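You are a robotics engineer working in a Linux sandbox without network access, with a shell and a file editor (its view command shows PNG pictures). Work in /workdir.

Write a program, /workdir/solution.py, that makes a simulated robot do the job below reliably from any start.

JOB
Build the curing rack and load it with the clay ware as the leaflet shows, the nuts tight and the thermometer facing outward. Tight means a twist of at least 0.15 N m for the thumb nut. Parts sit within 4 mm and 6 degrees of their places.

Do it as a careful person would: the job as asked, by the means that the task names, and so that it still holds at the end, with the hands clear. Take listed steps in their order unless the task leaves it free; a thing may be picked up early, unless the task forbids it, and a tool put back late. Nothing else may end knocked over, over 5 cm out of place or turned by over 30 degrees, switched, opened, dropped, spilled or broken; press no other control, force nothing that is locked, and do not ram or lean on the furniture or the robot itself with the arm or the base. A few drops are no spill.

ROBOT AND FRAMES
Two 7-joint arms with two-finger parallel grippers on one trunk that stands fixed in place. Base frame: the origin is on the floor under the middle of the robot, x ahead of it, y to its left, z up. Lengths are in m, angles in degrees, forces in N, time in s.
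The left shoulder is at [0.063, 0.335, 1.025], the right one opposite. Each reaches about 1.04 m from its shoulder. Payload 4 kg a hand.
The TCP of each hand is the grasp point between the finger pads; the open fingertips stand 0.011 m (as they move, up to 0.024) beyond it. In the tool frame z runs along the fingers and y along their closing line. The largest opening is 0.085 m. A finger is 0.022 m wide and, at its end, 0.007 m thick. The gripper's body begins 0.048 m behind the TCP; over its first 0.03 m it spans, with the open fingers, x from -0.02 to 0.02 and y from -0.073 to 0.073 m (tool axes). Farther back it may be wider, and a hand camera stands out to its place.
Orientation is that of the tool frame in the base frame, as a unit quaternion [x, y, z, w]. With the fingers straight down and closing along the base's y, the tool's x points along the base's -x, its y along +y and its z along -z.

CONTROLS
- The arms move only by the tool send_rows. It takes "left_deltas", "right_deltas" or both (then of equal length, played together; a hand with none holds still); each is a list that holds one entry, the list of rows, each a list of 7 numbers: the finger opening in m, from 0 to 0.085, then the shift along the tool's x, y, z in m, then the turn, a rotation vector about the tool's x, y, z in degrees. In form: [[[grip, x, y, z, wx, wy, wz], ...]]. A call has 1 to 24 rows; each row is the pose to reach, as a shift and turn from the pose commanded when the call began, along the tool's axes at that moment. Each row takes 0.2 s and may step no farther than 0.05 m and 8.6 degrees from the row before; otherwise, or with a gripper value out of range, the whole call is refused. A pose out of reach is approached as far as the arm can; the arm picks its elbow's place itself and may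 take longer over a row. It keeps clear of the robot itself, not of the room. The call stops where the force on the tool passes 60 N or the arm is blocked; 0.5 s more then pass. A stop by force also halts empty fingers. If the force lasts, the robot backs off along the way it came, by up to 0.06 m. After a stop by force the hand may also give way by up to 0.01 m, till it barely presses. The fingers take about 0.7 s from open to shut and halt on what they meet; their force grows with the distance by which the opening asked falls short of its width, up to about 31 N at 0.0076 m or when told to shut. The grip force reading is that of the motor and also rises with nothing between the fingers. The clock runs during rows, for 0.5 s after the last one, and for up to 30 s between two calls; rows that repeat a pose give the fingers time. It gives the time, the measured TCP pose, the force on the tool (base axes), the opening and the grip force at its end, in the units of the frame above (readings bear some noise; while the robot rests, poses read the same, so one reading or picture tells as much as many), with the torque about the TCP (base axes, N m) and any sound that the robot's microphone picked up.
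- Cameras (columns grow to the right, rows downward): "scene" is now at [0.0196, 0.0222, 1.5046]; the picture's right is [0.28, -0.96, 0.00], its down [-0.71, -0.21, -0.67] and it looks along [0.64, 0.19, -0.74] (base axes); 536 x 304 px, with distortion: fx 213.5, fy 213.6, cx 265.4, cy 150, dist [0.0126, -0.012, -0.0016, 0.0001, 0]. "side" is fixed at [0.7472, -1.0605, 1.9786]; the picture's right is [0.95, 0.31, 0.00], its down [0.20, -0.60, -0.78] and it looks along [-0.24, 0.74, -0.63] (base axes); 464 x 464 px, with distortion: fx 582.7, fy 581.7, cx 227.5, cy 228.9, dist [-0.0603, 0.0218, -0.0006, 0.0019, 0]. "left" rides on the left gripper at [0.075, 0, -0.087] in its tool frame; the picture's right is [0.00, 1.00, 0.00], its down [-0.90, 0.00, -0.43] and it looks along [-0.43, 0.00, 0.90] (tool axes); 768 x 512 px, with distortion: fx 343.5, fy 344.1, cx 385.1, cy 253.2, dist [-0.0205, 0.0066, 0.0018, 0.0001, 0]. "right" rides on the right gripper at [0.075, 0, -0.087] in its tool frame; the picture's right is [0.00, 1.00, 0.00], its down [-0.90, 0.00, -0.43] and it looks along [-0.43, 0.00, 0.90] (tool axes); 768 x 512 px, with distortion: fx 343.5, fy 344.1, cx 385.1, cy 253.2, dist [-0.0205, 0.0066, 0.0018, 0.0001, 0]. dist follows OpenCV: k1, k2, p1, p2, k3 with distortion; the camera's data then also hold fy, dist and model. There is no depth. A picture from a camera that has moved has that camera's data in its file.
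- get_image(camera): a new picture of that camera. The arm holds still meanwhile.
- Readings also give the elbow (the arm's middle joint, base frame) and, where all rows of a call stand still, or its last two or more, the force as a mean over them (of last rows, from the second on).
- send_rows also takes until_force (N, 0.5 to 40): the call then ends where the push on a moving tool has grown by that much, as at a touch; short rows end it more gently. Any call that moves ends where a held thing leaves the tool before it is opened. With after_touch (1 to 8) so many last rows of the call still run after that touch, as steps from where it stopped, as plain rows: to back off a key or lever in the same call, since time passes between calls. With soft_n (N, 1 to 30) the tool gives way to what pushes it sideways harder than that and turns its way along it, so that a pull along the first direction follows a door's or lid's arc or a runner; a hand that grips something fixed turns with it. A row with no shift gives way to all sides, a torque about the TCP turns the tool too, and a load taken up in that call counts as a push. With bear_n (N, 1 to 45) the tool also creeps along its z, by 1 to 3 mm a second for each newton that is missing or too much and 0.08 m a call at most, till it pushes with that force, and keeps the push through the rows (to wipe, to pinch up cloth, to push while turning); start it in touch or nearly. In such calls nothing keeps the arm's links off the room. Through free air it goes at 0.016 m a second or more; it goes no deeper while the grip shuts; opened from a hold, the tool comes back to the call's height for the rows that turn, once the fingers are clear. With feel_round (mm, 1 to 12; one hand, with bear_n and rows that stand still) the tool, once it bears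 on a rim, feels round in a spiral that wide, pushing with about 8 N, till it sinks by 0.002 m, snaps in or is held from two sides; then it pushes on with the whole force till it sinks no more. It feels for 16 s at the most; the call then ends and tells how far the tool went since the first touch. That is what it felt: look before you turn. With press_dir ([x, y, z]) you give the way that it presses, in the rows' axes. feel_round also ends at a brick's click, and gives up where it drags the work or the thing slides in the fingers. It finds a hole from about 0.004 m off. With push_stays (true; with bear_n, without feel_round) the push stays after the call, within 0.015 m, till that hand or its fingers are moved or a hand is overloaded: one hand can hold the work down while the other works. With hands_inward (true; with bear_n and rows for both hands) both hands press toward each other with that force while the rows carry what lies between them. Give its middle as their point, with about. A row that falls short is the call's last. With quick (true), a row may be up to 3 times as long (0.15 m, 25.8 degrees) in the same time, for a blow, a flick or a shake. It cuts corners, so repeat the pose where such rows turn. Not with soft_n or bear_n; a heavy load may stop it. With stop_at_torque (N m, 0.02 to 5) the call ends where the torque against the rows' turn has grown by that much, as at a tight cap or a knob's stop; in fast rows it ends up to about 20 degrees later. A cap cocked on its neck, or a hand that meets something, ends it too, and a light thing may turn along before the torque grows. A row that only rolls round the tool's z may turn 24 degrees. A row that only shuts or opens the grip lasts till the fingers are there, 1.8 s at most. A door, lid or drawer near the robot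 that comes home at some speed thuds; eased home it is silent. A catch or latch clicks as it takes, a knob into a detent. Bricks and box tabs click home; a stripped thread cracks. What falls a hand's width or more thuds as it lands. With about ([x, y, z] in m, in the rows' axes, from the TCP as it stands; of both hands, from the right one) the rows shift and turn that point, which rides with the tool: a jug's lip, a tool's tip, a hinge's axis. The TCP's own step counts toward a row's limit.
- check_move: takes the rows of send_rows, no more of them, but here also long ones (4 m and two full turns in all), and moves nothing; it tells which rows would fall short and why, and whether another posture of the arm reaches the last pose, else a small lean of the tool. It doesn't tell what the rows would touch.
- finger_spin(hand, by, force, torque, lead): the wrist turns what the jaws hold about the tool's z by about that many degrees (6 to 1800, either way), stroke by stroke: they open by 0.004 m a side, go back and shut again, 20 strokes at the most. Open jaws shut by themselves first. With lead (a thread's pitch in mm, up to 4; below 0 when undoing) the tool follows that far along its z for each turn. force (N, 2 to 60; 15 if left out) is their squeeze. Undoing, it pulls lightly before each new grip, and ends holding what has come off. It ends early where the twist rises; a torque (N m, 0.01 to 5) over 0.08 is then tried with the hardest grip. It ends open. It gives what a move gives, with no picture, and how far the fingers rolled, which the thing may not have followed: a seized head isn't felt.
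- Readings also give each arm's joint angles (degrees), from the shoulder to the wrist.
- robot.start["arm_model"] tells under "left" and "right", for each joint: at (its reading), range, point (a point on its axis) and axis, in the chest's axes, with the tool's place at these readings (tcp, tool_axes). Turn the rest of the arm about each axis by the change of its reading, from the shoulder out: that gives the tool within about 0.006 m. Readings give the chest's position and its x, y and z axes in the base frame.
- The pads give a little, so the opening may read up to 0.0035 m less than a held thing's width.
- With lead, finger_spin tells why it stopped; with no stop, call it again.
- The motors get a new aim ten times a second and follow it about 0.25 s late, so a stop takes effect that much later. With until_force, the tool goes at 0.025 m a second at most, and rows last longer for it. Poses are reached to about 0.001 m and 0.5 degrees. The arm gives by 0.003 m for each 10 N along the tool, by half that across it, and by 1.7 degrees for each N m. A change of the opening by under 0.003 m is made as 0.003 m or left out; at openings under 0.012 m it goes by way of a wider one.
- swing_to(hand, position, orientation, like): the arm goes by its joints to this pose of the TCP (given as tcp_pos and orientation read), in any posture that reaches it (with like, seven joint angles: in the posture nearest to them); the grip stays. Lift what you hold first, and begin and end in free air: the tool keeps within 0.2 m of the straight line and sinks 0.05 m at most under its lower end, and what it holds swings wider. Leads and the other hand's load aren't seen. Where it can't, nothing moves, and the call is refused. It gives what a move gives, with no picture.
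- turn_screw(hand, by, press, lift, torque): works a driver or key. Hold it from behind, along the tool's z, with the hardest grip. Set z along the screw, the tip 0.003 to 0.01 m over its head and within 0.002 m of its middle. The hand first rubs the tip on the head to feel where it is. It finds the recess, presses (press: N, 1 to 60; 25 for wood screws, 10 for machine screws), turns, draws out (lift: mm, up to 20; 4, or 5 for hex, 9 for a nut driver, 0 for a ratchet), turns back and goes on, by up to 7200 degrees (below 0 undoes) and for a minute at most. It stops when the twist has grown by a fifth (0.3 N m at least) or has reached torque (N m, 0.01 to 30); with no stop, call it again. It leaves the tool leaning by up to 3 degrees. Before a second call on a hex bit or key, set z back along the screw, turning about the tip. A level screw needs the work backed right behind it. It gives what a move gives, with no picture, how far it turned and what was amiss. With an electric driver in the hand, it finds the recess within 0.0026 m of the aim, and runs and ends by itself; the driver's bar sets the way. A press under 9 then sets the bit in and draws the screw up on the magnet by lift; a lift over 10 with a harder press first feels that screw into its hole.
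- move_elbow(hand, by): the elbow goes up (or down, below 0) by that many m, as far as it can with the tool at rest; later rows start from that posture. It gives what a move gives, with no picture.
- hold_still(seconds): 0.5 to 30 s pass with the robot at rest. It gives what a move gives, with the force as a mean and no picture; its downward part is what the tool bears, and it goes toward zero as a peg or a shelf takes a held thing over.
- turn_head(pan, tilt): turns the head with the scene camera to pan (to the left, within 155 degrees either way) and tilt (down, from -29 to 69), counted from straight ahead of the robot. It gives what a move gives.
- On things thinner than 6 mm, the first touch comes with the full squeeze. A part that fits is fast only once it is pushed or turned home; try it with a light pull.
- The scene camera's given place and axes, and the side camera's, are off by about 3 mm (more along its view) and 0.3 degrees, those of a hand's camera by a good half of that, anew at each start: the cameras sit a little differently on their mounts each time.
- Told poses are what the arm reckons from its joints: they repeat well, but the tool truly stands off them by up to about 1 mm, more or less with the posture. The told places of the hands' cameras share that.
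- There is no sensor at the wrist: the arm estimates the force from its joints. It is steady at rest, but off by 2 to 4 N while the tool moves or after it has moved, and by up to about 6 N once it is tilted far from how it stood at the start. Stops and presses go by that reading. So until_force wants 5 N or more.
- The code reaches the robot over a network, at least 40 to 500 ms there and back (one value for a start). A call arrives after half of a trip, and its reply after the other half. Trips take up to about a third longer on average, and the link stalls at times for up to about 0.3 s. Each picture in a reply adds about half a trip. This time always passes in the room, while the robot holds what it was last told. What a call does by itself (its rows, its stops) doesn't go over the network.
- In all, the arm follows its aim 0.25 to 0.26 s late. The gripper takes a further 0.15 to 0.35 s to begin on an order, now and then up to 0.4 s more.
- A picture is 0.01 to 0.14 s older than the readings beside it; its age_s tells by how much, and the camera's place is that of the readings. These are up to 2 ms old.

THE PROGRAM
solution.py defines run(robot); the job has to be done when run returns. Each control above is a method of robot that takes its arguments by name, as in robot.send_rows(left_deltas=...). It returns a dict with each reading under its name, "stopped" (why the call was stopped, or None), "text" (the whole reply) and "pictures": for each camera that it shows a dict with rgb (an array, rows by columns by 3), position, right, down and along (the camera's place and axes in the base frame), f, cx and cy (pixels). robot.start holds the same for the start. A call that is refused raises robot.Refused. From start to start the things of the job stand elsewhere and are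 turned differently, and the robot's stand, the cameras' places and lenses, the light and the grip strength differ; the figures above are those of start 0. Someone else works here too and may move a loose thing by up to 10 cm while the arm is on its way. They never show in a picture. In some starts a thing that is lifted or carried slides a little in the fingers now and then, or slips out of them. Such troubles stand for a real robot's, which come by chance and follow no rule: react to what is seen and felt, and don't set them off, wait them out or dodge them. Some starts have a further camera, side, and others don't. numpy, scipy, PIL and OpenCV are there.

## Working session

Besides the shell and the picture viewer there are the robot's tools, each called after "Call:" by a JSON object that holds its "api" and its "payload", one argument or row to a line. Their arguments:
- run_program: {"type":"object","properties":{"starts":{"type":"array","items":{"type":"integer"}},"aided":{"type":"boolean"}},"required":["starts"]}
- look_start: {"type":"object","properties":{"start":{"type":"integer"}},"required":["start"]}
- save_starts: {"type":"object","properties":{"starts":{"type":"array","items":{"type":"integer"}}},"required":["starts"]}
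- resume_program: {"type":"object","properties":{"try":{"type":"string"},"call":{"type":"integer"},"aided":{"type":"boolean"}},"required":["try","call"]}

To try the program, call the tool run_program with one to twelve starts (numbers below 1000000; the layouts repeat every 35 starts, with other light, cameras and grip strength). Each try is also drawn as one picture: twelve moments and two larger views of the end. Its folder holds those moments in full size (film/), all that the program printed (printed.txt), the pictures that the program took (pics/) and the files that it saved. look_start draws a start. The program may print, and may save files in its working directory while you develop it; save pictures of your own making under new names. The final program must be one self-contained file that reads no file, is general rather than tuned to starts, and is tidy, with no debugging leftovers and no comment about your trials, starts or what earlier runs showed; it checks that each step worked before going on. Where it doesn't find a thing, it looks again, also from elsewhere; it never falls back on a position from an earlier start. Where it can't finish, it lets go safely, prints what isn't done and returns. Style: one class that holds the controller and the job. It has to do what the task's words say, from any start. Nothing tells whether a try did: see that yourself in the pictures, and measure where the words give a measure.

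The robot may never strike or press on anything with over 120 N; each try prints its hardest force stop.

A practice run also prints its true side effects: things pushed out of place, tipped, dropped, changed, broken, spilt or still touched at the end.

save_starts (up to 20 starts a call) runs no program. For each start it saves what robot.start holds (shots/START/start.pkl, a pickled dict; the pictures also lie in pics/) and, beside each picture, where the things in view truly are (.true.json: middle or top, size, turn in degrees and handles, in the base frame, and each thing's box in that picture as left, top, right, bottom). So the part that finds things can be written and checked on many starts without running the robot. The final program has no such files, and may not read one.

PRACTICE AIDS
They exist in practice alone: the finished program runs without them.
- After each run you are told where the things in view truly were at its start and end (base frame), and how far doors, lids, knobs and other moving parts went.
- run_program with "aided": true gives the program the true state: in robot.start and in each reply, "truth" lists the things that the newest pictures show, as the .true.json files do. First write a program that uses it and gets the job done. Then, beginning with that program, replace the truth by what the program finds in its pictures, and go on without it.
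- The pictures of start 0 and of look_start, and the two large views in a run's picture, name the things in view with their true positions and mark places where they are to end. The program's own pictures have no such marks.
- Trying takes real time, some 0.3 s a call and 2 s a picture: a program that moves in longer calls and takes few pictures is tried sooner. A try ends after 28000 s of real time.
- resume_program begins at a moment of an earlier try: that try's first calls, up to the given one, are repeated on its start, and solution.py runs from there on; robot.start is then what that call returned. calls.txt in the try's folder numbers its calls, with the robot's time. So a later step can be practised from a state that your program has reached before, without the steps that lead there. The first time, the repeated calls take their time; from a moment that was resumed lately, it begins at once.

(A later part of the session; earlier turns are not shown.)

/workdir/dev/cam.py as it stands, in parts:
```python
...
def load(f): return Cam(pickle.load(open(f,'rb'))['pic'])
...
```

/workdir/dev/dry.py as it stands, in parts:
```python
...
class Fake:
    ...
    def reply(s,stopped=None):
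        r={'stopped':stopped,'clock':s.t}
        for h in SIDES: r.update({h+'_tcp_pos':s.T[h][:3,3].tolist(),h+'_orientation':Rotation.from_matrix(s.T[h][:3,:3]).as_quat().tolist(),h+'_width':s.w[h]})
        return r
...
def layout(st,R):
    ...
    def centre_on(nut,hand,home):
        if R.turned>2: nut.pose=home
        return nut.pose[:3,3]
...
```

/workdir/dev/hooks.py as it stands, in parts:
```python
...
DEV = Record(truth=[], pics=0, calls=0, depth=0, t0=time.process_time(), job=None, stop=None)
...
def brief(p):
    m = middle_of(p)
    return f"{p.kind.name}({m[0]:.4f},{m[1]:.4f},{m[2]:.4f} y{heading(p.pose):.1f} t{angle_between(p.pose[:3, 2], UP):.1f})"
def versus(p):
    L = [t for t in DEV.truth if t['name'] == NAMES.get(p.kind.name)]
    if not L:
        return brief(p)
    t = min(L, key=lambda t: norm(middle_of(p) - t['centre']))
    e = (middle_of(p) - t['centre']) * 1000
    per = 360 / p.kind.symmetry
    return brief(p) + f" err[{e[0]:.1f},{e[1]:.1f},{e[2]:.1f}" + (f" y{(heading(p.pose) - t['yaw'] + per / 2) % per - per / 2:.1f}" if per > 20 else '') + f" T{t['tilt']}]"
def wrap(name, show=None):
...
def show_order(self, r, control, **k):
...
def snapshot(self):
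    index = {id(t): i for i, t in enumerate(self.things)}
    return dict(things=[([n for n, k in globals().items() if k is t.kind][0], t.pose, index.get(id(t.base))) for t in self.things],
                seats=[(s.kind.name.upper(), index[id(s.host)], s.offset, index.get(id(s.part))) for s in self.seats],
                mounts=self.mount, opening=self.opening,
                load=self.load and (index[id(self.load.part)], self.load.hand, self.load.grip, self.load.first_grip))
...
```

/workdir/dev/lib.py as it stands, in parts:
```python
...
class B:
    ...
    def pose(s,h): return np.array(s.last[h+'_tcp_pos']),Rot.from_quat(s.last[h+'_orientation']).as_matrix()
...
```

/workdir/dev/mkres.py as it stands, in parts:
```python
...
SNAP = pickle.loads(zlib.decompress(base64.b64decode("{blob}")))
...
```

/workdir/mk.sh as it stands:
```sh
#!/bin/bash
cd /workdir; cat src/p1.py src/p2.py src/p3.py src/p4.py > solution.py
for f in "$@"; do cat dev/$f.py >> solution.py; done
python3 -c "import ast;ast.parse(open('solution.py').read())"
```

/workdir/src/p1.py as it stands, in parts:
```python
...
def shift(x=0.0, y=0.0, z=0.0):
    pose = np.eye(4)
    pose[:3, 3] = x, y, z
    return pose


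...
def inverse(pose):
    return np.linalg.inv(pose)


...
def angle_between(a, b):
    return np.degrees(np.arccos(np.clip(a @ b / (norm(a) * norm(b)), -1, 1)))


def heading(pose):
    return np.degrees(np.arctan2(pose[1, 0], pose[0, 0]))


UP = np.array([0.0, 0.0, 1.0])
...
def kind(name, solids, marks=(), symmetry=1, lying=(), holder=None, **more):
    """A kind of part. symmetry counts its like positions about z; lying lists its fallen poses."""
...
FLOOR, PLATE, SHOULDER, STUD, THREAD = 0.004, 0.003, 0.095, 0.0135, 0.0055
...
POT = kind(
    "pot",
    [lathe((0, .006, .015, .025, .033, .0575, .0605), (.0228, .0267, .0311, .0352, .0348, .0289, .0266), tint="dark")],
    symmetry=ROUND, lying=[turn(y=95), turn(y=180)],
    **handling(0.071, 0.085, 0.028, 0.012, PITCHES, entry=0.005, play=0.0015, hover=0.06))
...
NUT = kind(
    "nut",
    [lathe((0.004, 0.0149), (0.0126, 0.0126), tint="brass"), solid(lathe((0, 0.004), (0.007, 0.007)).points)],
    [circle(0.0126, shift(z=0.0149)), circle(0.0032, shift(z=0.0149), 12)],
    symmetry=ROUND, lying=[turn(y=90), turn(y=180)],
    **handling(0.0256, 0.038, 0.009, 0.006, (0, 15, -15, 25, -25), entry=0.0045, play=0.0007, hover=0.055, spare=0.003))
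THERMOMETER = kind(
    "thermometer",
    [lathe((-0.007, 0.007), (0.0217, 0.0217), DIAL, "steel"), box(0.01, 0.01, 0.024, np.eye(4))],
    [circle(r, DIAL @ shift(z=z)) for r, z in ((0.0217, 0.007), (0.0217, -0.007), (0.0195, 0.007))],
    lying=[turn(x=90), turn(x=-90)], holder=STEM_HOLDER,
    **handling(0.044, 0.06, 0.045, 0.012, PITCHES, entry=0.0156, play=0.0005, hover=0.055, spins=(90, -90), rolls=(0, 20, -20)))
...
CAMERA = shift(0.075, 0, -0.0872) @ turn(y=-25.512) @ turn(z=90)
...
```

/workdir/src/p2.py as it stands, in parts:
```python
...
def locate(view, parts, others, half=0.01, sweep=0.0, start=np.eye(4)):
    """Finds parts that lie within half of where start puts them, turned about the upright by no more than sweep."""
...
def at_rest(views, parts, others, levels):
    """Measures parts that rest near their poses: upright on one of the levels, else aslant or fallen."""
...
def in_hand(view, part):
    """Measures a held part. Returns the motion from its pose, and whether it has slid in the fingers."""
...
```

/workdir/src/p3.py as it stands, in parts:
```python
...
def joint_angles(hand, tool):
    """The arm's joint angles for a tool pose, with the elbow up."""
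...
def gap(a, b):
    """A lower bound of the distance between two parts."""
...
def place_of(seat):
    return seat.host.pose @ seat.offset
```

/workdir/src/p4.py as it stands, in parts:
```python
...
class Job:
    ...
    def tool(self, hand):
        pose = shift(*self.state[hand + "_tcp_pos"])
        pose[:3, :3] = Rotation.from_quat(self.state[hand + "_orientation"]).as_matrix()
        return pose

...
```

```bash
cd /workdir; sed -n 331,660p src/p4.py
```

```text
                stances += [turn(z=yaw) @ shift(-part.kind.middle[2] * pose[0, 2], -part.kind.middle[2] * pose[1, 2]) @ pose
                            for pose in part.kind.lying for yaw in range(0, 360, 90)]
            for stance in stances:
                first = self.plan(part, self.free_spots(part)[0] @ stance)
                if first.cost + 1 < cost:
                    part.pose = self.free_spots(part)[0] @ stance
                    total = first.cost + self.plan(part, goal, onto_stud).cost + 1
                    if total < cost:
                        cost, plan, stop = total, first, part.pose
                    part.pose = here
        if plan.cost == np.inf:
            self.inspect(part)
            raise RuntimeError(f"no hand can bring the {part.kind.name} to its seat")
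        return part, plan, stop

    # ------------------------------------------------------------- manipulation

    def pick(self, part, hand, grip):
        """Takes the part. Tells whether it could be taken as planned."""
        def feasible():
            grasp = grasp_on(part, grip)
            return norm(rotation_vector(inverse(planned) @ grasp)) < 30 and strain(hand, grasp) < np.inf \
                and crowding(grasp, kind_of, self.besides([part]), 0) < np.inf

        kind_of, planned = part.kind, grasp_on(part, grip)
        self.opening[hand] = kind_of.opening
        self.travel(hand, shift(z=kind_of.hover) @ planned)
        first = self.look(hand)
        if not self.examine([first], part):
            self.seek(part)
            return False
        if not feasible():
            return False
        grasp = grasp_on(part, grip)
        self.follow(hand, [shift(z=kind_of.hover - 0.015) @ grasp])
        for tolerance in (0.001, 0.001, 0.003):
            stopped = self.follow(hand, [grasp], until_force=TOUCH + 2)
            view, group = self.look(hand), self.family(part)
            if not part.base and not is_large(part):
                self.examine([first, view], part)
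            result = fit([view], group, self.besides(group), [0.002, 0.002, 0.0004, 0, 0, yaw_step(part) / 8], (8, 5, 3, 2, 2))
            if result.quality < 0.8:
                break
            self.displace(part, result.motion)
            error = inverse(view.tool) @ grasp_on(part, grip)
            if norm(error[:3, 3]) < tolerance:
                self.lift(part, hand, grasp_on(part, grip), error)
                return True
            if stopped or not feasible():
                break
            grasp = self.tool(hand) @ error
        self.rise(hand, kind_of.hover)
        if stopped:
            self.check_neighbours(part)
        return False

    def check_neighbours(self, part):
        """Makes sure that the loose parts around a part are where they are known to be."""
        view = self.look_down(part.pose[0, 3] - 0.08, part.pose[1, 3])
        for other in self.besides([part]):
            loose = not other.base and other.kind.lying and norm(other.pose[:2, 3] - part.pose[:2, 3]) < 0.2
            if loose and not self.examine([view], other) and not self.inspect(other):
                self.seek(other)

    def lift(self, part, hand, grasp, error):
        """Shuts the fingers, which stand off the grasp by the error, and draws the part up."""
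        self.jaws(hand, 0.0)
        centred = shift(error[0, 3], 0, error[2, 3])
        if not part.kind.holder:
            centred[:3, :3] = error[:3, :3]
        grip = inverse(part.pose) @ grasp @ inverse(centred)
        self.load, part.base = Record(part=part, hand=hand, grip=grip, first_grip=grip, origin=part.pose), None
        self.check_load()
        self.rise(hand, part.kind.entry + 0.012)
        self.check_load()

    def release(self):
        """Opens the fingers and draws the hand up clear of the part."""
        part, hand = self.load.part, self.load.hand
        self.load = None
        self.jaws(hand, part.kind.opening)
        self.rise(hand, part.kind.hover)

    def set_down(self, goal):
        """Leaves the held part resting in a pose."""
        hand = self.load.hand
        self.travel(hand, shift(z=0.02) @ goal @ self.load.grip)
        self.measure_load(self.look(hand))
        self.follow(hand, [shift(z=0.012) @ goal @ self.load.grip])
        self.touch(hand, 0.025)
        self.release()

    def align(self, seat, spin):
        """Brings the held part just above its seat, by sight."""
        part, hand = self.load.part, self.load.hand

        def goal(height):
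            return shift(z=part.kind.entry + height) @ place_of(seat) @ spin

        self.travel(hand, goal(0.02) @ self.load.grip)
        for looks in range(5):
            view = self.look(hand)
            self.measure_load(view)
            if seat.kind is not DECK and not self.measure_seat(view, seat):
                self.seek(self.every(PAN)[0])
                raise RuntimeError("the rack was not where it was expected")
            foot, target = part.pose[:3, 3], goal(0.003)
            offset, angles = target[:3, 3] - foot, rotation_vector(target @ inverse(part.pose))
            miss = max(norm(offset[:2]), np.radians(norm(angles)) * (0.15 if is_large(part) else 0.02))
            if offset[2] > -0.003 and miss < part.kind.play:
                return
            gain = 0.6 if norm(offset) < 0.0015 and looks else 1.0
            aside = shift(*(foot + gain * offset * [1, 1, offset[2] > 0])) @ turn(*gain * angles) @ shift(*-foot) @ self.tool(hand)
            self.follow(hand, [aside] * (1 + (miss > 0.003)) + [shift(z=min(offset[2], 0)) @ aside])
            self.check_load()

    def insert(self, seat, spin):
        """Lowers the held part until its seat has caught it, feeling for that in a ring of places if need be."""
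        part, hand, entry = self.load.part, self.load.hand, seat.kind.entry

        def proud():
            return part.pose[2, 3] - place_of(seat)[2, 3]

        for spread, first in ((2, 0), (3.4, 30), (1.4, 30), (3.4, 0)):
            self.align(seat, spin)
            above = self.tool(hand)
            ring = [turn(z=first + 60 * i)[:3, 0] * spread * part.kind.play for i in range(6)]
            for offset in [None] + ring:
                if offset is not None:
                    self.follow(hand, [shift(*offset) @ above])
                self.touch(hand, proud() + 0.01)
                self.check_load()
                if 0.003 < proud() < entry - 0.006 and part.kind is not DECK:
                    self.touch(hand, proud() + 0.01)
                if proud() < max(entry - 0.006, 0.0022 if part.kind is NUT else 0.0036) \
                        and (part.kind is not NUT or proud() > -0.003):
                    return
                self.rise(hand, above[2, 3] - self.tool(hand)[2, 3])
        raise RuntimeError(f"the {part.kind.name} doesn't go into its seat")

    def screw_down(self, seat):
        """Turns the nut, which is in the fingers and on its stud, until it is tight."""
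        nut, hand, home = seat.part, seat.hand, place_of(seat) @ shift(z=-THREAD)
        stroke, twists = seat.stroke, [0.0]

        def height():
            return nut.pose[2, 3] - home[2, 3]

        for count in range(int(4500 / stroke)):
            self.jaws(hand, 0.0)
            if abs(self.state[hand + "_width"] - NUT.width) > 0.004:
                self.jaws(hand, NUT.opening)
                seat.part = nut.base = None
                raise RuntimeError("the nut has come off its stud")
            axis, sink = nut.pose[:3, 3], np.clip(height(), 0, LEAD * stroke * (twists[-1] < FIRM))
            if height() > THREAD - 0.0008:
                made = self.roll(hand, stroke, axis, bear_n=5, press_dir=(-self.tool(hand)[2, :3]).tolist())
            else:
                made = self.roll(hand, stroke, axis, sink)
            wound = self.twist(hand, axis)
            self.jaws(hand, NUT.opening)
            twists.append(wound - self.twist(hand, axis))
            nut.pose = shift(z=-sink) @ nut.pose
            self.roll(hand, -made, axis)
            firm = len(list(itertools.takewhile(lambda twist: twist > FIRM, twists[::-1])))
            if count % 3 == 0 or firm:
                self.centre_on(seat)
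            if height() < 0.0025 and firm >= (2 if max(twists[-2:]) > TIGHT else 6):
                seat.done = True
                break
        self.rise(hand, NUT.hover)

    def centre_on(self, seat):
        """Measures a nut on its stud and brings the open fingers to their place around it."""
        nut, view, home = seat.part, self.look(seat.hand), place_of(seat)[2, 3] - THREAD
        result = best_of(fit([view], [nut], [], [0.002, 0.002, 0.002, 0, 0, 0], (8, 5, 3, 2, 2),
                             start=shift(z=home + height - nut.pose[2, 3])) for height in np.linspace(0, THREAD, 4))
        if result.quality > SURE:
            nut.pose = result.motion @ nut.pose
            offset = (grasp_on(nut, seat.grip) - view.tool)[:3, 3]
            if 0.0006 < norm(offset) < 0.006:
                self.follow(seat.hand, [shift(*0.8 * offset) @ self.tool(seat.hand)], until_force=TOUCH + 2)

    def return_to_nut(self, seat):
        """Brings the open fingers around a nut that is on its stud but not yet tight."""
        self.opening[seat.hand] = NUT.opening
        self.travel(seat.hand, shift(z=NUT.hover) @ grasp_on(seat.part, seat.grip))
        self.measure_seat(self.look(seat.hand), seat)
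        self.follow(seat.hand, [grasp_on(seat.part, seat.grip)], until_force=TOUCH + 2)
        self.centre_on(seat)

    def fill(self, seat):
        """One attempt to bring a part to its seat and to finish it there."""
        if seat.part:
            self.return_to_nut(seat)
            self.screw_down(seat)
            return
        if seat.kind is THERMOMETER:
            self.read_dial(self.every(THERMOMETER)[0])
        part, plan, stop = self.next_move(seat)
        hand = plan.hand
        if seat.kind is DECK and norm(part.pose[:2, 3] - place_of(seat)[:2, 3]) > 0.05:
            self.opening[hand] = 0.085
            self.travel(hand, within_reach(hand, shift(z=0.1) @ place_of(seat) @ plan.grip))
            if not self.measure_seat(self.look(hand), seat):
                self.seek(seat.host)
                return
        if not self.pick(part, hand, plan.grip):
            return
        if stop is not None:
            self.set_down(stop @ plan.spin)
            return
        self.insert(seat, plan.spin)
        if seat.kind is NUT:
            self.load, part.base, part.pose = None, seat.host, place_of(seat) @ shift(*carry(inverse(place_of(seat)), part.pose[:3, 3])[0])
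            seat.part, seat.hand, seat.grip = part, hand, plan.spin @ plan.grip
            seat.stroke = plan_strokes(hand, place_of(seat) @ shift(z=-THREAD), grasp_on(thing(NUT, np.eye(4)), plan.grip),
                                       self.besides([part]))[2]
            self.screw_down(seat)
        else:
            self.release()
            self.confirm(seat, part, self.look(hand))

    def confirm(self, seat, part, view):
        """Notes the part as seated if it is seen so."""
        if seat.kind is not DECK:
            self.measure_seat(view, seat)
        if not (self.examine([view], part) if yaw_step(part) else self.inspect(part, [view])):
            self.seek(part)
        error = inverse(place_of(seat)) @ part.pose
        askew = min(norm(rotation_vector(error @ spin)) for spin in part.kind.spins)
        if norm(error[:2, 3]) < 0.0035 and error[2, 3] < 0.003 and angle_between(error[:3, 2], UP) < 1 and askew < 60:
            seat.part, seat.done, part.base, part.pose = part, True, seat.host, place_of(seat)

    def review(self, kinds):
        """Looks whether the seated parts of these kinds are still in their seats."""
        pan = self.every(PAN)[0]
        view = self.look_down(pan.pose[0, 3] - 0.06, pan.pose[1, 3])
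        for seat in self.seats:
            if seat.done and any(seat.kind is one for one in kinds) and self.measure_seat(view, seat):
                part = seat.part
                result = locate(view, [part], self.besides([part]), 0.004)
                if result.share > 0.5 and (result.quality < LIKELY or norm(carry(result.motion - np.eye(4), middle_of(part)))[0] > 0.004):
                    seat.part, seat.done, part.base = None, False, None
                    self.confirm(seat, part, self.look_at(part) or view)

    def empty_hand(self):
        """Puts a held part safely down. Returns the part if it isn't known where it has ended up."""
        part, hand, origin = self.load.part, self.load.hand, self.load.origin
        if self.holds():
            spots = [origin] * (not part.kind.holder) + self.free_spots(part)[:1]
            plans = [(*plan_release(hand, part.kind, self.load.grip, spot, self.besides([part])), spot) for spot in spots]
            cost, spin, spot = min(plans + [(np.inf, np.eye(4), origin)], key=lambda plan: plan[0])
            with suppress(RuntimeError):
                self.set_down(spot @ spin)
                return None
        if self.load and self.state[hand + "_width"] > 0.004:
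            self.follow(hand, glide(hand, self.tool(hand), shift(z=COUNTER - self.tool(hand)[2, 3]) @ self.tool(hand), 0.005),
                        until_force=TOUCH)
        if self.load:
            self.release()
        return part

    # ---------------------------------------------------------------------- job

    def lay_out_seats(self):
        """Lists the seats in the leaflet's order; within a step, the farthest from the arm comes first."""
        pan, deck = self.every(PAN)[0], self.every(DECK)[0]
        facing = turn(z=0 if pan.pose[:3, 1] @ wrist_of("right", pan.pose @ DOWN) > 0 else 180)
        on_posts = shift(z=FLOOR + SHOULDER) @ facing
        steps = [(POT, pan, "right", [shift(x, 0, FLOOR) for x in RINGS]),
                 (POST, pan, "left", [shift(x, y, FLOOR) for x, y in CORNERS]),
                 (DECK, pan, "left", [on_posts]),
                 (NUT, deck, "right", [shift(x, y, PLATE + THREAD) for x, y in CORNERS]),
                 (BEAKER, deck, "right", [shift(x, 0, PLATE) for x in RINGS]),
                 (THERMOMETER, deck, "right", [BRASS_SOCKET])]
        for kind_of, host, hand, offsets in steps:
            frame = pan.pose if host is pan else pan.pose @ on_posts
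            offsets.sort(key=lambda offset: -norm(wrist_of(hand, frame @ offset @ DOWN)))
            self.seats += [Record(kind=kind_of, host=host, offset=offset, part=None, done=False) for offset in offsets]

    def complete(self, seats):
        """Fills the seats one after the other."""
        for seat in seats:
            for _ in range(10):
                if seat.done:
                    break
                try:
                    self.fill(seat)
                except RuntimeError as trouble:
                    print(f"trying again: {trouble}")
                    lost = self.load and self.empty_hand()
                    if lost:
                        self.seek(lost)
            if not seat.done:
                raise RuntimeError(f"a {seat.kind.name} can't be fitted")

    def build(self):
        lower = [seat for seat in self.seats if seat.kind is POT or seat.kind is POST]
        for seats, loose in ((lower, [POT]), (self.seats, [BEAKER, THERMOMETER])):
            if not all(seat.done for seat in seats):
                self.complete(seats)
                self.review(loose)
                self.complete(seats)

    def run(self):
        try:
            self.survey()
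            self.lay_out_seats()
            self.build()
        except RuntimeError as trouble:
            left = [seat.kind.name for seat in self.seats if not seat.done]
            print(f"not done: {trouble}; still to be fitted: {', '.join(left) if self.seats else 'everything'}")
        finally:
            with suppress(RuntimeError):
                if self.load:
                    self.empty_hand()
            for hand in SIDES:
                with suppress(RuntimeError):
                    self.move(hand, parking(hand))


def run(robot):
    Job(robot).run()
```

```bash
cd /workdir; cat dev/hooks.py; echo ------; cat dev/mkres.py; echo ------; cat dev/dry.py; echo -----; cat dev/rp.py; echo ----; cat dev/jumps.py; echo ---; cat dev/x2.py
```

```text
# ---- development hooks
import pickle, time, traceback
np.set_printoptions(precision=4, suppress=True, linewidth=200)
LOG = open("log.txt", "w", buffering=1)
NAMES = {'pan': 'blue oven pan', 'pot': 'little clay pot', 'beaker': 'clay beaker', 'post': 'square post', 'deck': 'upper deck', 'nut': 'thumb nut', 'thermometer': 'oven thermometer'}
DEV = Record(truth=[], pics=0, calls=0, depth=0, t0=time.process_time(), job=None, stop=None)
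def say(*a):
    print(f"{DEV.job.state['clock']:7.1f} c{DEV.calls:<4d}" + ' ' * DEV.depth, *a, file=LOG)
def brief(p):
    m = middle_of(p)
    return f"{p.kind.name}({m[0]:.4f},{m[1]:.4f},{m[2]:.4f} y{heading(p.pose):.1f} t{angle_between(p.pose[:3, 2], UP):.1f})"
def versus(p):
    L = [t for t in DEV.truth if t['name'] == NAMES.get(p.kind.name)]
    if not L:
        return brief(p)
    t = min(L, key=lambda t: norm(middle_of(p) - t['centre']))
    e = (middle_of(p) - t['centre']) * 1000
    per = 360 / p.kind.symmetry
    return brief(p) + f" err[{e[0]:.1f},{e[1]:.1f},{e[2]:.1f}" + (f" y{(heading(p.pose) - t['yaw'] + per / 2) % per - per / 2:.1f}" if per > 20 else '') + f" T{t['tilt']}]"
def wrap(name, show=None):
    inner = getattr(Job, name)
    def outer(self, *a, **k):
        DEV.job = self
        if show is None:
            say(name, *[brief(x) if hasattr(x, 'pose') else x for x in a if hasattr(x, 'pose') or isinstance(x, str)])
        DEV.depth += 1
        try:
            r = inner(self, *a, **k)
        except Exception as e:
            DEV.depth -= 1
            if not getattr(e, 'told', 0):
                say('!!', name, repr(e)); e.told = 1
            raise
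        DEV.depth -= 1
        if show:
            text = show(self, r, *a, **k)
            if text: say(name, text)
        return r
    setattr(Job, name, outer)
def show_order(self, r, control, **k):
    DEV.calls += 1
    hand = k.get('hand') or ('left' if 'left_deltas' in k else 'right')
    opts = ' '.join(f"{a[:8]}={b}" for a, b in k.items() if not a.endswith('deltas') and a not in ('position', 'orientation', 'like', 'press_dir'))
    heard = self.state.pop('heard', None)
    if (opts and 'stop_at_torque' not in k) or (r and 'torque grew' not in r) or heard:
        s = self.state
        r = r and r.split(':', 1)[-1].split(';')[0][:50]
        return f"{opts} ->{r} {heard or ''} z{s[hand + '_tcp_pos'][2]} F{s[hand + '_ft_force']} w{s[hand + '_width']}"
def picture(self, camera):
    r = self.robot.get_image(camera=camera)
    DEV.calls += 1; DEV.pics += 1
    old, DEV.truth = DEV.truth, r.get('truth', [])
    p = r['pictures'][camera]
    cv2.imwrite(f"v{DEV.pics:03d}.jpg", p['rgb'][..., 2::-1], [cv2.IMWRITE_JPEG_QUALITY, 98, cv2.IMWRITE_JPEG_SAMPLING_FACTOR, cv2.IMWRITE_JPEG_SAMPLING_FACTOR_444])
    index = {id(t): i for i, t in enumerate(self.things)}
    pickle.dump(dict(pic={k: v for k, v in p.items() if k != 'rgb'}, truth=DEV.truth, camera=camera, call=DEV.calls, mount=self.mount.get(camera),
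                     state={k: v for k, v in self.state.items() if k not in ('pictures', 'text', 'truth')}, **snapshot(self)), open(f"v{DEV.pics:03d}.pkl", 'wb'))
    return p
def snapshot(self):
    index = {id(t): i for i, t in enumerate(self.things)}
    return dict(things=[([n for n, k in globals().items() if k is t.kind][0], t.pose, index.get(id(t.base))) for t in self.things],
                seats=[(s.kind.name.upper(), index[id(s.host)], s.offset, index.get(id(s.part))) for s in self.seats],
                mounts=self.mount, opening=self.opening,
                load=self.load and (index[id(self.load.part)], self.load.hand, self.load.grip, self.load.first_grip))
Job.picture = picture
_fit = fit
def fit(*a, **k):
    r = _fit(*a, **k); DEV.fits.append(r)
    return r
DEV.fits = []
def _keep(name):
    inner = globals()[name]
    def outer(*a, **k):
        DEV.fits = []
        r = inner(*a, **k); setattr(DEV, name, r); setattr(DEV, name + '_fits', DEV.fits)
        return r
    globals()[name] = outer
for name in ('at_rest', 'locate', 'in_hand', 'dial_side'):
    _keep(name)
for name in ('pick', 'set_down', 'seek', 'recover'):
    wrap(name)
wrap('order', show_order)
wrap('survey', lambda self, r: ' '.join(brief(p) for p in self.things if p.kind.name in ('pan', 'deck', 'leaflet', 'thermometer')))
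wrap('examine', lambda self, r, view, part: f"v{DEV.pics} {'' if r else 'NOT '}{versus(part)} q{DEV.at_rest.quality:.2f} s{DEV.at_rest.share:.2f}" + (f" dial{getattr(DEV, 'dial_side', '')}" if part.kind is THERMOMETER else ''))
wrap('measure_seat', lambda self, r, view, seat: f"v{DEV.pics} {'' if r else 'NOT '}{versus(seat.host)} q{DEV.locate.quality:.2f}")
wrap('measure_load', lambda self, r, view: f"v{DEV.pics} {'SLID ' if DEV.in_hand[1] else ''}{versus(self.load.part)} q{DEV.in_hand_fits[0].quality:.2f}/{max(f.quality for f in DEV.in_hand_fits):.2f} in{((inverse(self.load.grip) @ np.r_[self.load.part.kind.middle, 1])[:3] * 1000).round(1)}")
wrap('roll', lambda self, r, hand, angle, *a, **k: angle > 0 and (r[0] or r[1] < angle - 5) and f"{angle:.0f} made {r[1]:.0f} Tz{self.state[hand + '_ft_torque'][2]}")
wrap('centre_on', lambda self, r, nut, hand, home: f"v{DEV.pics} {versus(nut)} h{(nut.pose - home)[2, 3] * 1000:.1f} q{max(f.quality for f in DEV.fits[-4:]):.2f}")
wrap('lift', lambda self, r, part, hand, grasp, error: f"v{DEV.pics} e{(error[:3, 3] * 1000).round(1)} w{self.state[hand + '_width']} F{self.state[hand + '_gripper_force']}")
def show_fill(self, r, seat):
    pickle.dump(snapshot(self), open(f"s{DEV.calls:04d}.pkl", 'wb'))
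    return f"{'SEATED' if seat.part else 'open'} {seat.kind.name} {seat.fault or ''} cpu {time.process_time() - DEV.t0:.0f}"
wrap('fill', show_fill)
_run = run
def run(robot):
    try:
        _run(robot)
    except Exception:
        print(traceback.format_exc()[-1500:]); print(traceback.format_exc(), file=LOG)
    print('end', DEV.job.state['clock'], 'pics', DEV.pics, 'cpu', round(time.process_time() - DEV.t0))
------
"""mkres.py run snapshotfile [experiment.py] : builds solution.py that resumes from a snapshot"""
import sys,pickle,base64,subprocess,zlib
run,name=sys.argv[1:3]
d=pickle.load(open(f'/workdir/runs/{run}/{name}.pkl','rb'))
call=d.get('call') or int(name[1:])
d={k:d[k] for k in('things','seats','mounts','opening','load')}
blob=base64.b64encode(zlib.compress(pickle.dumps(d))).decode()
open('/workdir/dev/res.py','w').write(f'''
import base64, zlib
SNAP = pickle.loads(zlib.decompress(base64.b64decode("{blob}")))
def restore(self):
    DEV.job = self; DEV.calls = {call}
    self.state['clock'] = 0
    self.order("hold_still", seconds=0.5)
    self.things = [thing(globals()[n], p) for n, p, b in SNAP['things']]
    for t, (n, p, b) in zip(self.things, SNAP['things']): t.base = None if b is None else self.things[b]
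    self.seats = [Record(kind=globals()[k], host=self.things[h], offset=o, part=None if p is None else self.things[p], fault=None) for k, h, o, p in SNAP['seats']]
    self.mount, self.opening = SNAP['mounts'], SNAP['opening']
    if SNAP['load']:
        i, hand, grip, first = SNAP['load']
        self.load = Record(part=self.things[i], hand=hand, grip=grip, first_grip=first)
Job.survey = restore
Job.lay_out_seats = lambda self: None
''')
subprocess.run(['/workdir/mk.sh','hooks','res']+sys.argv[3:])
print('resume at call',call)
------
from rp import *
import json
class Refused(Exception): pass
class Fake:
    Refused=Refused
    def __init__(s,st):
        s.start=pickle.load(open(f'/workdir/shots/{st}/start.pkl','rb')); s.T={}; s.w={h:.085 for h in SIDES}; s.t=0; s.minroom=1; s.maxspan=0; s.maxroll=0
        for h in SIDES: s.T[h]=parking(h)
    def reply(s,stopped=None):
        r={'stopped':stopped,'clock':s.t}
        for h in SIDES: r.update({h+'_tcp_pos':s.T[h][:3,3].tolist(),h+'_orientation':Rotation.from_matrix(s.T[h][:3,:3]).as_quat().tolist(),h+'_width':s.w[h]})
        return r
    def send_rows(s,**k):
        h='left' if 'left_deltas' in k else 'right'; rows=np.array(k[h+'_deltas'][0]); assert len(rows)<=24
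        d=np.diff(np.vstack([np.zeros(7),rows]),axis=0); pure=abs(rows[:,4:6]).max()<1e-9
        assert norm(d[:,1:4]).max()<=.05 and norm(d[:,4:]).max()<=(24 if pure else 8.6),d
        T0=s.T[h]; J=s.job
        for r in rows:
            s.T[h]=T0@shift(*r[1:4])@turn(*r[4:]); s.maxspan=max(s.maxspan,norm(wrist_of(h,s.T[h]))); s.maxroll=max(s.maxroll,abs(joint_angles(h,s.T[h])[6]))
        s.t+=.2*len(rows)+.7; s.w[h]=rows[-1,0] or s.width
        if k.get('until_force') and J.load: s.T[h]=shift(z=.004)@s.T[h]; return s.reply('touch')
        if k.get('stop_at_torque'):
            s.turned+=1
            if s.turned>2: return s.reply('torque')
        return s.reply()
    def swing_to(s,**k): raise Exception('swing')
def layout(st,R):
    TT={}
    for f in glob.glob(f'/workdir/shots/{st}/pics/*.true.json'):
        d=json.load(open(f)); d=d if isinstance(d,list) else d['things']
        for p in truths(d): TT[tuple(p.t['centre'])]=p
    L=[]
    for p in TT.values():
        q=thing(p.kind,p.pose); L.append(q)
        if q.kind is not PAN and q.pose[2,3]>.921: q.pose[2,3]=BOARD
        if q.kind.holder: q.base=thing(q.kind.holder,q.pose.copy()); L.append(q.base)
    N=sorted([p for p in L if p.kind is NUT],key=lambda p:p.pose[0,3])
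    if len(N)==3: L.append(thing(NUT,shift(*(N[2].pose[:3,3]-N[1].pose[:3,3]))@N[2].pose))
    p=find_leaflet(make_view(R.start['pictures']['scene']),[])[0].pose
    return L+[thing(LEAFLET,shift(.7125 if p[0,3]>.7 else .6625,round((p[1,3]-.025)/.05)*.05+.025,COUNTER))]
_route=route; WORST=[1,'']
def route(hand,start,goal,body,obs):
    p=_route(hand,start,goal,body,obs)
    for T in p[1:-1]:
        c=clearance(moved(body,T),obs)
        if c<WORST[0]: WORST[:]=c,body[-1].kind.name
    return p
import sys; vis=sys.modules['rp']; vis.route=route
_f=fit
for st in map(int,sys.argv[1:]):
    vis.fit=_f
    R=Fake(st); J=Job(R); R.job=J; J.state.update(R.reply()); out=[]; WORST[:]=1,''
    LL=layout(st,R); J.survey=lambda:J.things.extend(LL); J.look=lambda h:Record(tool=J.tool(h))
    J.examine=J.measure_seat=J.measure_load=lambda *a:True
    vis.fit=lambda *a,**k:Record(quality=2,motion=np.eye(4),share=1)
    def centre_on(nut,hand,home):
        if R.turned>2: nut.pose=home
        return nut.pose[:3,3]
    J.centre_on=centre_on
    def pick(part,hand,grip,inner=J.pick):
        R.width=part.kind.width; R.turned=0; out.append(f"{part.kind.name[:3] if part.kind is not POST else 'pst'}{hand[0].upper()}{angle_between((part.pose@grip)[:3,2],-UP):.0f}"); return inner(part,hand,grip)
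    J.pick=pick
    def roll(hand,angle,*a,inner=J.roll,**k):
        if 'bear_n' in k: out[-1]+=f'/{angle}'
        return inner(hand,angle,*a,**k)
    J.roll=roll
    t0=time.time(); J.run(); print(st,' '.join(out),f'| t{R.t:.0f} cpu{time.time()-t0:.0f} span{R.maxspan:.3f} j7 {R.maxroll:.0f} room {WORST[0]*1000:.0f} {WORST[1]}',flush=True)
-----
import sys,glob,pickle,time,os
exec(open('/workdir/src/p1.py').read()+open('/workdir/src/p2.py').read()+open('/workdir/src/p3.py').read()+open('/workdir/src/p4.py').read())
np.set_printoptions(precision=4,suppress=True,linewidth=170)
KINDS={'blue oven pan':PAN,'little clay pot':POT,'clay beaker':BEAKER,'square post':POST,'upper deck':DECK,'thumb nut':NUT,'oven thermometer':THERMOMETER}
def truths(truth):
    L=[]
    for t in truth:
        k=KINDS.get(t['name'])
        if k is None: continue
        p=thing(k,shift(*t['centre'])@turn(z=t['yaw'])@shift(*-k.middle)); p.t=t; L.append(p)
    return L
def rp(run,n):
    """view, record"""
    base=f'/workdir/runs/{run}/v{n:03d}'
    d=Record(**pickle.load(open(base+'.pkl','rb')))
    pic=dict(d.pic,rgb=cv2.imread(base+'.jpg')[...,::-1])
    hand=d.camera
    v=make_view(pic,d.state[hand+'_width'],d.mount) if hand in SIDES else make_view(pic)
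    d.parts=[thing(globals()[n],p) for n,p,b in d.things]
    for t,(n,p,b) in zip(d.parts,d.things): t.base=None if b is None else d.parts[b]
    d.true=truths(d.truth); d.picture=pic
    return v,d
def count(run): return len(glob.glob(f'/workdir/runs/{run}/v*.pkl'))
def paint(v,P=None,z=1,im=None,col=(0,255,0),g=.7):
    if im is None: im=cv2.resize((255*(v.rgb/255)**g).clip(0,255).astype(np.uint8),None,fx=z,fy=z,interpolation=cv2.INTER_CUBIC)
    if P is not None:
        for p in (project(v,P)+.5)*z-.5: cv2.circle(im,tuple(np.round(p).astype(int).tolist()),1 if z>1 else 0,col,-1)
    return im
def crop(v,im,P,z,m=20):
    q=project(v,P); a=np.clip(q.min(0)-m,0,[767,511]).astype(int); b=np.clip(q.max(0)+m,0,[767,511]).astype(int)
    return im[a[1]*z:b[1]*z,a[0]*z:b[0]*z]
def tile(ims,W=1500):
    rows=[];cur=[];w=0
    for im in ims:
        if cur and w+im.shape[1]>W: rows.append(cur);cur=[];w=0
        cur.append(im);w+=im.shape[1]+4
    rows.append(cur)
    H=sum(max(i.shape[0] for i in r)+4 for r in rows); W=max(sum(i.shape[1]+4 for i in r) for r in rows)
    out=np.zeros((H,W,3),np.uint8);y=0
    for r in rows:
        x=0
        for i in r: out[y:y+i.shape[0],x:x+i.shape[1]]=i;x+=i.shape[1]+4
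        y+=max(i.shape[0] for i in r)+4
    return out
def save(im,f='a'): cv2.imwrite(f'/workdir/dev/{f}.png',im[...,::-1])
----
"""things that moved between pictures while no hand was near"""
import pickle,glob,sys,numpy as np
for run in sorted(glob.glob(f'/workdir/runs/{sys.argv[1]}*')):
    last={};out=[]
    for f in sorted(glob.glob(run+'/v*.pkl')):
        d=pickle.load(open(f,'rb')); held=d['things'][d['load'][0]] if d.get('load') else None
        for t in d['truth']:
            c=np.array(t['centre']); L=last.setdefault(t['name'],[])
            if L and min(np.linalg.norm(c-x) for x in L)>0.006 and int(f[-7:-4])>6:
                mine=[p for n,p,b in d['things'] if np.linalg.norm(p[:2,3]-c[:2])<0.012]
                if not mine: out.append(f"{f[-8:-4]} {t['name'].split()[-1]}{t['centre']}T{t['tilt']}")
            L.append(c)
    print(run.split('/')[-1],'; '.join(out[:8]))
---

def build(self):
    seat = [s for s in self.seats if not s.part][0]
    nut, hand = self.load.part, self.load.hand
    s = self.state
    top = self.tool(hand)
    def peck(dx, dy):
        self.follow(hand, [shift(dx, dy) @ top])
        self.nudge(hand, shift(z=place_of(seat)[2, 3] - nut.pose[2, 3] - 0.004), until_force=TOUCH)
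        return (nut.pose[2, 3] - place_of(seat)[2, 3]) * 1000
    def back():
        self.follow(hand, [shift(z=top[2, 3] - self.tool(hand)[2, 3]) @ self.tool(hand)])
    for dy in (-2.4, -1.2, 0, 1.2, 2.4):
        row = []
        for dx in (-2.4, -1.2, 0, 1.2, 2.4):
            row.append(round(peck(dx / 1000, dy / 1000), 1)); back()
        print(dy, row)
    for width in (5, 8):
        for dx, dy in ((3, 0), (0, 3), (-3, 0), (0, -3)):
            p = peck(dx / 1000, dy / 1000); t = s['clock']
            r = self.send(hand, [[0] * 7] * 3, bear_n=10, feel_round=width)
            tr = {t['name']: t['centre'] for t in self.robot.get_image(camera=hand)['truth'] if 'deck' in t['name']}
            print(width, dx, dy, round(p, 1), '->', round((nut.pose[2, 3] - place_of(seat)[2, 3]) * 1000, 1), ((self.tool(hand) - top)[:2, 3] * 1000).round(1), round(s['clock'] - t), r and r[30:70], tr); back()
Job.build = build
```

```bash
cd /workdir; python3 - <<'EOF'
s=open('dev/hooks.py').read()
a=s.index("for name in ('pick', 'set_down', 'seek', 'recover'):")
b=s.index("_run = run")
s=s[:a]+'''for name in ('pick', 'set_down', 'seek', 'empty_hand', 'inspect', 'check_neighbours', 'review', 'return_to_nut'):
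    wrap(name)
wrap('order', show_order)
wrap('survey', lambda self, r: ' '.join(brief(p) for p in self.things if p.kind.name in ('pan', 'deck', 'leaflet', 'thermometer')))
wrap('examine', lambda self, r, views, part: f"v{DEV.pics}x{len(views)} {'' if r else 'NOT '}{versus(part)} q{DEV.at_rest.quality:.2f} s{DEV.at_rest.share:.2f}" + (f" dial{getattr(DEV, 'dial_side', '')}" if part.kind is THERMOMETER else ''))
wrap('measure_seat', lambda self, r, view, seat: f"v{DEV.pics} {'' if r else 'NOT '}{versus(seat.host)} q{DEV.locate.quality:.2f}")
wrap('measure_load', lambda self, r, view: f"v{DEV.pics} {'SLID ' if DEV.in_hand[1] else ''}{versus(self.load.part)} q{DEV.in_hand_fits[0].quality:.2f}/{max(f.quality for f in DEV.in_hand_fits):.2f} in{((inverse(self.load.grip) @ np.r_[self.load.part.kind.middle, 1])[:3] * 1000).round(1)}")
DEV.twists = []
def show_twist(self, r, hand, axis):
    DEV.twists.append(r)
    if len(DEV.twists) % 2 == 0:
        return f"{DEV.twists[-2] - r:.3f} made {DEV.made:.0f}"
def show_roll(self, r, hand, angle, *a, **k):
    DEV.made = r
wrap('twist', show_twist)
wrap('roll', show_roll)
wrap('drive', lambda self, r, hand, goal: not r and f"MISS {hand} {(inverse(self.tool(hand)) @ goal)[:3, 3].round(3)} j{self.state[hand + '_joint angles']}")
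wrap('look_at', lambda self, r, part, *a: r is None and f"NONE {brief(part)}")
wrap('centre_on', lambda self, r, seat: f"v{DEV.pics} {versus(seat.part)} h{(seat.part.pose[2, 3] - place_of(seat)[2, 3] + THREAD) * 1000:.1f} q{max(f.quality for f in DEV.fits[-4:]):.2f}")
wrap('lift', lambda self, r, part, hand, grasp, error: f"v{DEV.pics} e{(error[:3, 3] * 1000).round(1)} w{self.state[hand + '_width']} F{self.state[hand + '_gripper_force']} tilt{angle_between(grasp[:3, 2], -UP):.0f} {hand}")
def show_fill(self, r, seat):
    pickle.dump(snapshot(self), open(f"s{DEV.calls:04d}.pkl", 'wb'))
    return f"{'SEATED' if seat.done else 'OPEN'} {seat.kind.name} cpu {time.process_time() - DEV.t0:.0f}"
wrap('fill', show_fill)
'''+s[b:]
s=s.replace("index.get(id(s.part))) for s in self.seats]","index.get(id(s.part)), {k: v for k, v in vars(s).items() if k in ('done', 'hand', 'grip', 'stroke')}) for s in self.seats]")
s=s.replace("self.load.grip, self.load.first_grip))","self.load.grip, self.load.first_grip, self.load.origin))")
s=s.replace("""    if (opts and 'stop_at_torque' not in k) or (r and 'torque grew' not in r) or heard:""","""    if (opts and control != 'swing_to') or r or heard:""")
s=s.replace("""def show_order(self, r, control, **k):
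    DEV.calls += 1
""","""def show_order(self, r, control, **k):
    DEV.calls += 1
""")
open('dev/hooks.py','w').write(s)
s=open('dev/mkres.py').read()
s=s.replace("part=None if p is None else self.things[p], fault=None) for k, h, o, p in SNAP['seats']]","part=None if p is None else self.things[p], **m) for k, h, o, p, m in SNAP['seats']]")
s=s.replace("i, hand, grip, first = SNAP['load']","i, hand, grip, first, origin = SNAP['load']").replace("first_grip=first)","first_grip=first, origin=origin)")
open('dev/mkres.py','w').write(s)

s=open('dev/dry.py').read()
s=s.replace("h+'_width':s.w[h]})","h+'_width':s.w[h],h+'_joint angles':joint_angles(h,s.T[h]).tolist(),h+'_ft_force':[0,0,0],h+'_ft_torque':[0,0,.2*(s.turned>3 and s.w[h]==NUT.width)]})")
s=s.replace("s.t=0; s.minroom=1;","s.t=0; s.turned=0; s.minroom=1;")
s=s.replace("""        if k.get('until_force') and J.load: s.T[h]=shift(z=.004)@s.T[h]; return s.reply('touch')
        if k.get('stop_at_torque'):
            s.turned+=1
            if s.turned>2: return s.reply('torque')
        return s.reply()
    def swing_to(s,**k): raise Exception('swing')""","""        if k.get('until_force') and J.load: s.T[h]=shift(z=.01)@s.T[h]; return s.reply('touch')
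        if rows[-1,0]==0 and not rows[:,1:].any(): s.turned+=1
        return s.reply()
    def swing_to(s,hand,position,orientation,like):
        T=shift(*position); T[:3,:3]=Rotation.from_quat(orientation).as_matrix(); s.T[hand]=T; s.t+=3
        assert min(position[2],s.T[hand][2,3])>1.19,position
        return s.reply()""")
s=s.replace("J.look=lambda h:Record(tool=J.tool(h))","J.look=lambda h:Record(tool=J.tool(h),eye=(J.tool(h)@CAMERA)[:3,3])")
s=s.replace("""    def centre_on(nut,hand,home):
        if R.turned>2: nut.pose=home
        return nut.pose[:3,3]
""","""    def centre_on(seat):
        if R.turned>2: seat.part.pose=place_of(seat)@shift(z=-THREAD)
    vis.locate=lambda *a,**k:Record(quality=2,motion=np.eye(4),share=1)
    def look_at(part,*a,inner=J.look_at):
        r=inner(part,*a)
        if r is None: out.append('NOVIEW')
        return r
    J.look_at=look_at
""")
s=s.replace("if 'bear_n' in k: out[-1]+=f'/{angle}'","if 'bear_n' in k and '/' not in out[-1]: out[-1]+=f'/{angle}'")
open('dev/dry.py','w').write(s)
EOF
export OMP_NUM_THREADS=1 OPENBLAS_NUM_THREADS=1; cd dev; timeout 500 python3 dry.py 0 2 2>&1 | tail -30
```

```text
0 potL0 potR10 potR20 pstL0 pstL0 pstL10 pstL20 decL0 nutR0 nutL0/180 nutR0 nutL0/180 nutR0/180 nutR0/180 beaL20 beaR20 beaR10 theR28 | t642 cpu4 span0.726 j7 140 room 14 nut
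trying again: no hand can bring the pot to its seat
trying again: no hand can bring the pot to its seat
trying again: no hand can bring the pot to its seat
trying again: no hand can bring the pot to its seat
trying again: no hand can bring the pot to its seat
trying again: no hand can bring the pot to its seat
trying again: no hand can bring the pot to its seat
trying again: no hand can bring the pot to its seat
trying again: no hand can bring the pot to its seat
trying again: no hand can bring the pot to its seat
not done: a pot can't be fitted; still to be fitted: pot, post, post, post, post, deck, nut, nut, nut, nut, beaker, beaker, beaker, thermometer
2 potL0 potL20 NOVIEW NOVIEW NOVIEW NOVIEW NOVIEW NOVIEW NOVIEW NOVIEW NOVIEW NOVIEW | t60 cpu3 span0.726 j7 80 room 16 pot
```

```bash
cd /workdir/dev; export OMP_NUM_THREADS=1 OPENBLAS_NUM_THREADS=1; cat > /tmp/d2.py <<'EOF'
import sys; sys.argv=['dry.py']
exec(open('/workdir/dev/dry.py').read())
R=Fake(2); L=layout(2,R)
for p in L: print(p.kind.name,p.pose[:3,3].round(4),round(heading(p.pose)))
for p in L:
    if p.kind is POT: print(p.pose[:3,3],sorted((round(gap(p,o),4),o.kind.name) for o in L if o is not p)[:3])
EOF
PYTHONPATH=. python3 /tmp/d2.py; ls ../shots | head -50 | tr '\n' ' '
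```

```text
0 1 10 11 12 13 14 15 16 17 18 19 2 20 21 22 23 24 25 26 27 28 29 3 30 31 32 33 34 35 36 4 5 6 7 70 8 9 Traceback (most recent call last):
  File "/tmp/d2.py", line 2, in <module>
    exec(open('/workdir/dev/dry.py').read())
    ~~~~^^^^^^^^^^^^^^^^^^^^^^^^^^^^^^^^^^^^
  File "<string>", line 1, in <module>
  File "/workdir/dev/rp.py", line 2, in <module>
    exec(open('/workdir/src/p1.py').read()+open('/workdir/src/p2.py').read()+open('/workdir/src/p3.py').read()+open('/workdir/src/p4.py').read())
    ~~~~^^^^^^^^^^^^^^^^^^^^^^^^^^^^^^^^^^^^^^^^^^^^^^^^^^^^^^^^^^^^^^^^^^^^^^^^^^^^^^^^^^^^^^^^^^^^^^^^^^^^^^^^^^^^^^^^^^^^^^^^^^^^^^^^^^^^^^^^^
  File "<string>", line 13, in <module>
ModuleNotFoundError: No module named 'cv2'
```

```bash
cd /workdir/dev; export OMP_NUM_THREADS=1 OPENBLAS_NUM_THREADS=1; echo $PYTHONPATH; cp /tmp/d2.py d2.py; python3 d2.py
```

```text
pan [0.514  0.23   0.9152] 92
deck [0.599 0.5   0.925] 2
post [0.479 0.621 0.925] -88
holder [0.479 0.621 0.925] -88
post [0.549 0.623 0.925] -88
holder [0.549 0.623 0.925] -88
post [0.619 0.626 0.925] -88
holder [0.619 0.626 0.925] -88
post [0.688 0.629 0.925] -88
holder [0.688 0.629 0.925] -88
pot [ 0.493  -0.046   0.9208] 95
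beaker [ 0.492 -0.208  0.925] -88
pot [ 0.592 -0.11   0.925] -88
beaker [ 0.628 -0.213  0.925] 6
pot [ 0.723 -0.105  0.925] 20
beaker [ 0.7   -0.2    0.925] -88
thermometer [ 0.729 -0.265  0.925] -88
holder [ 0.729 -0.265  0.925] -88
nut [ 0.485 -0.279  0.925] -88
nut [ 0.543 -0.277  0.925] -88
nut [ 0.601 -0.275  0.925] -88
nut [ 0.659 -0.273  0.925] -88
leaflet [0.6625 0.175  0.915 ] 0
[ 0.493  -0.046   0.9207] [(np.float64(0.0374), 'pot'), (np.float64(0.0542), 'leaflet'), (np.float64(0.0656), 'pan')]
[ 0.592 -0.11   0.925] [(np.float64(0.0325), 'beaker'), (np.float64(0.0373), 'leaflet'), (np.float64(0.0374), 'pot')]
[ 0.723 -0.105  0.925] [(np.float64(0.0212), 'beaker'), (np.float64(0.0349), 'leaflet'), (np.float64(0.0505), 'pot')]
```

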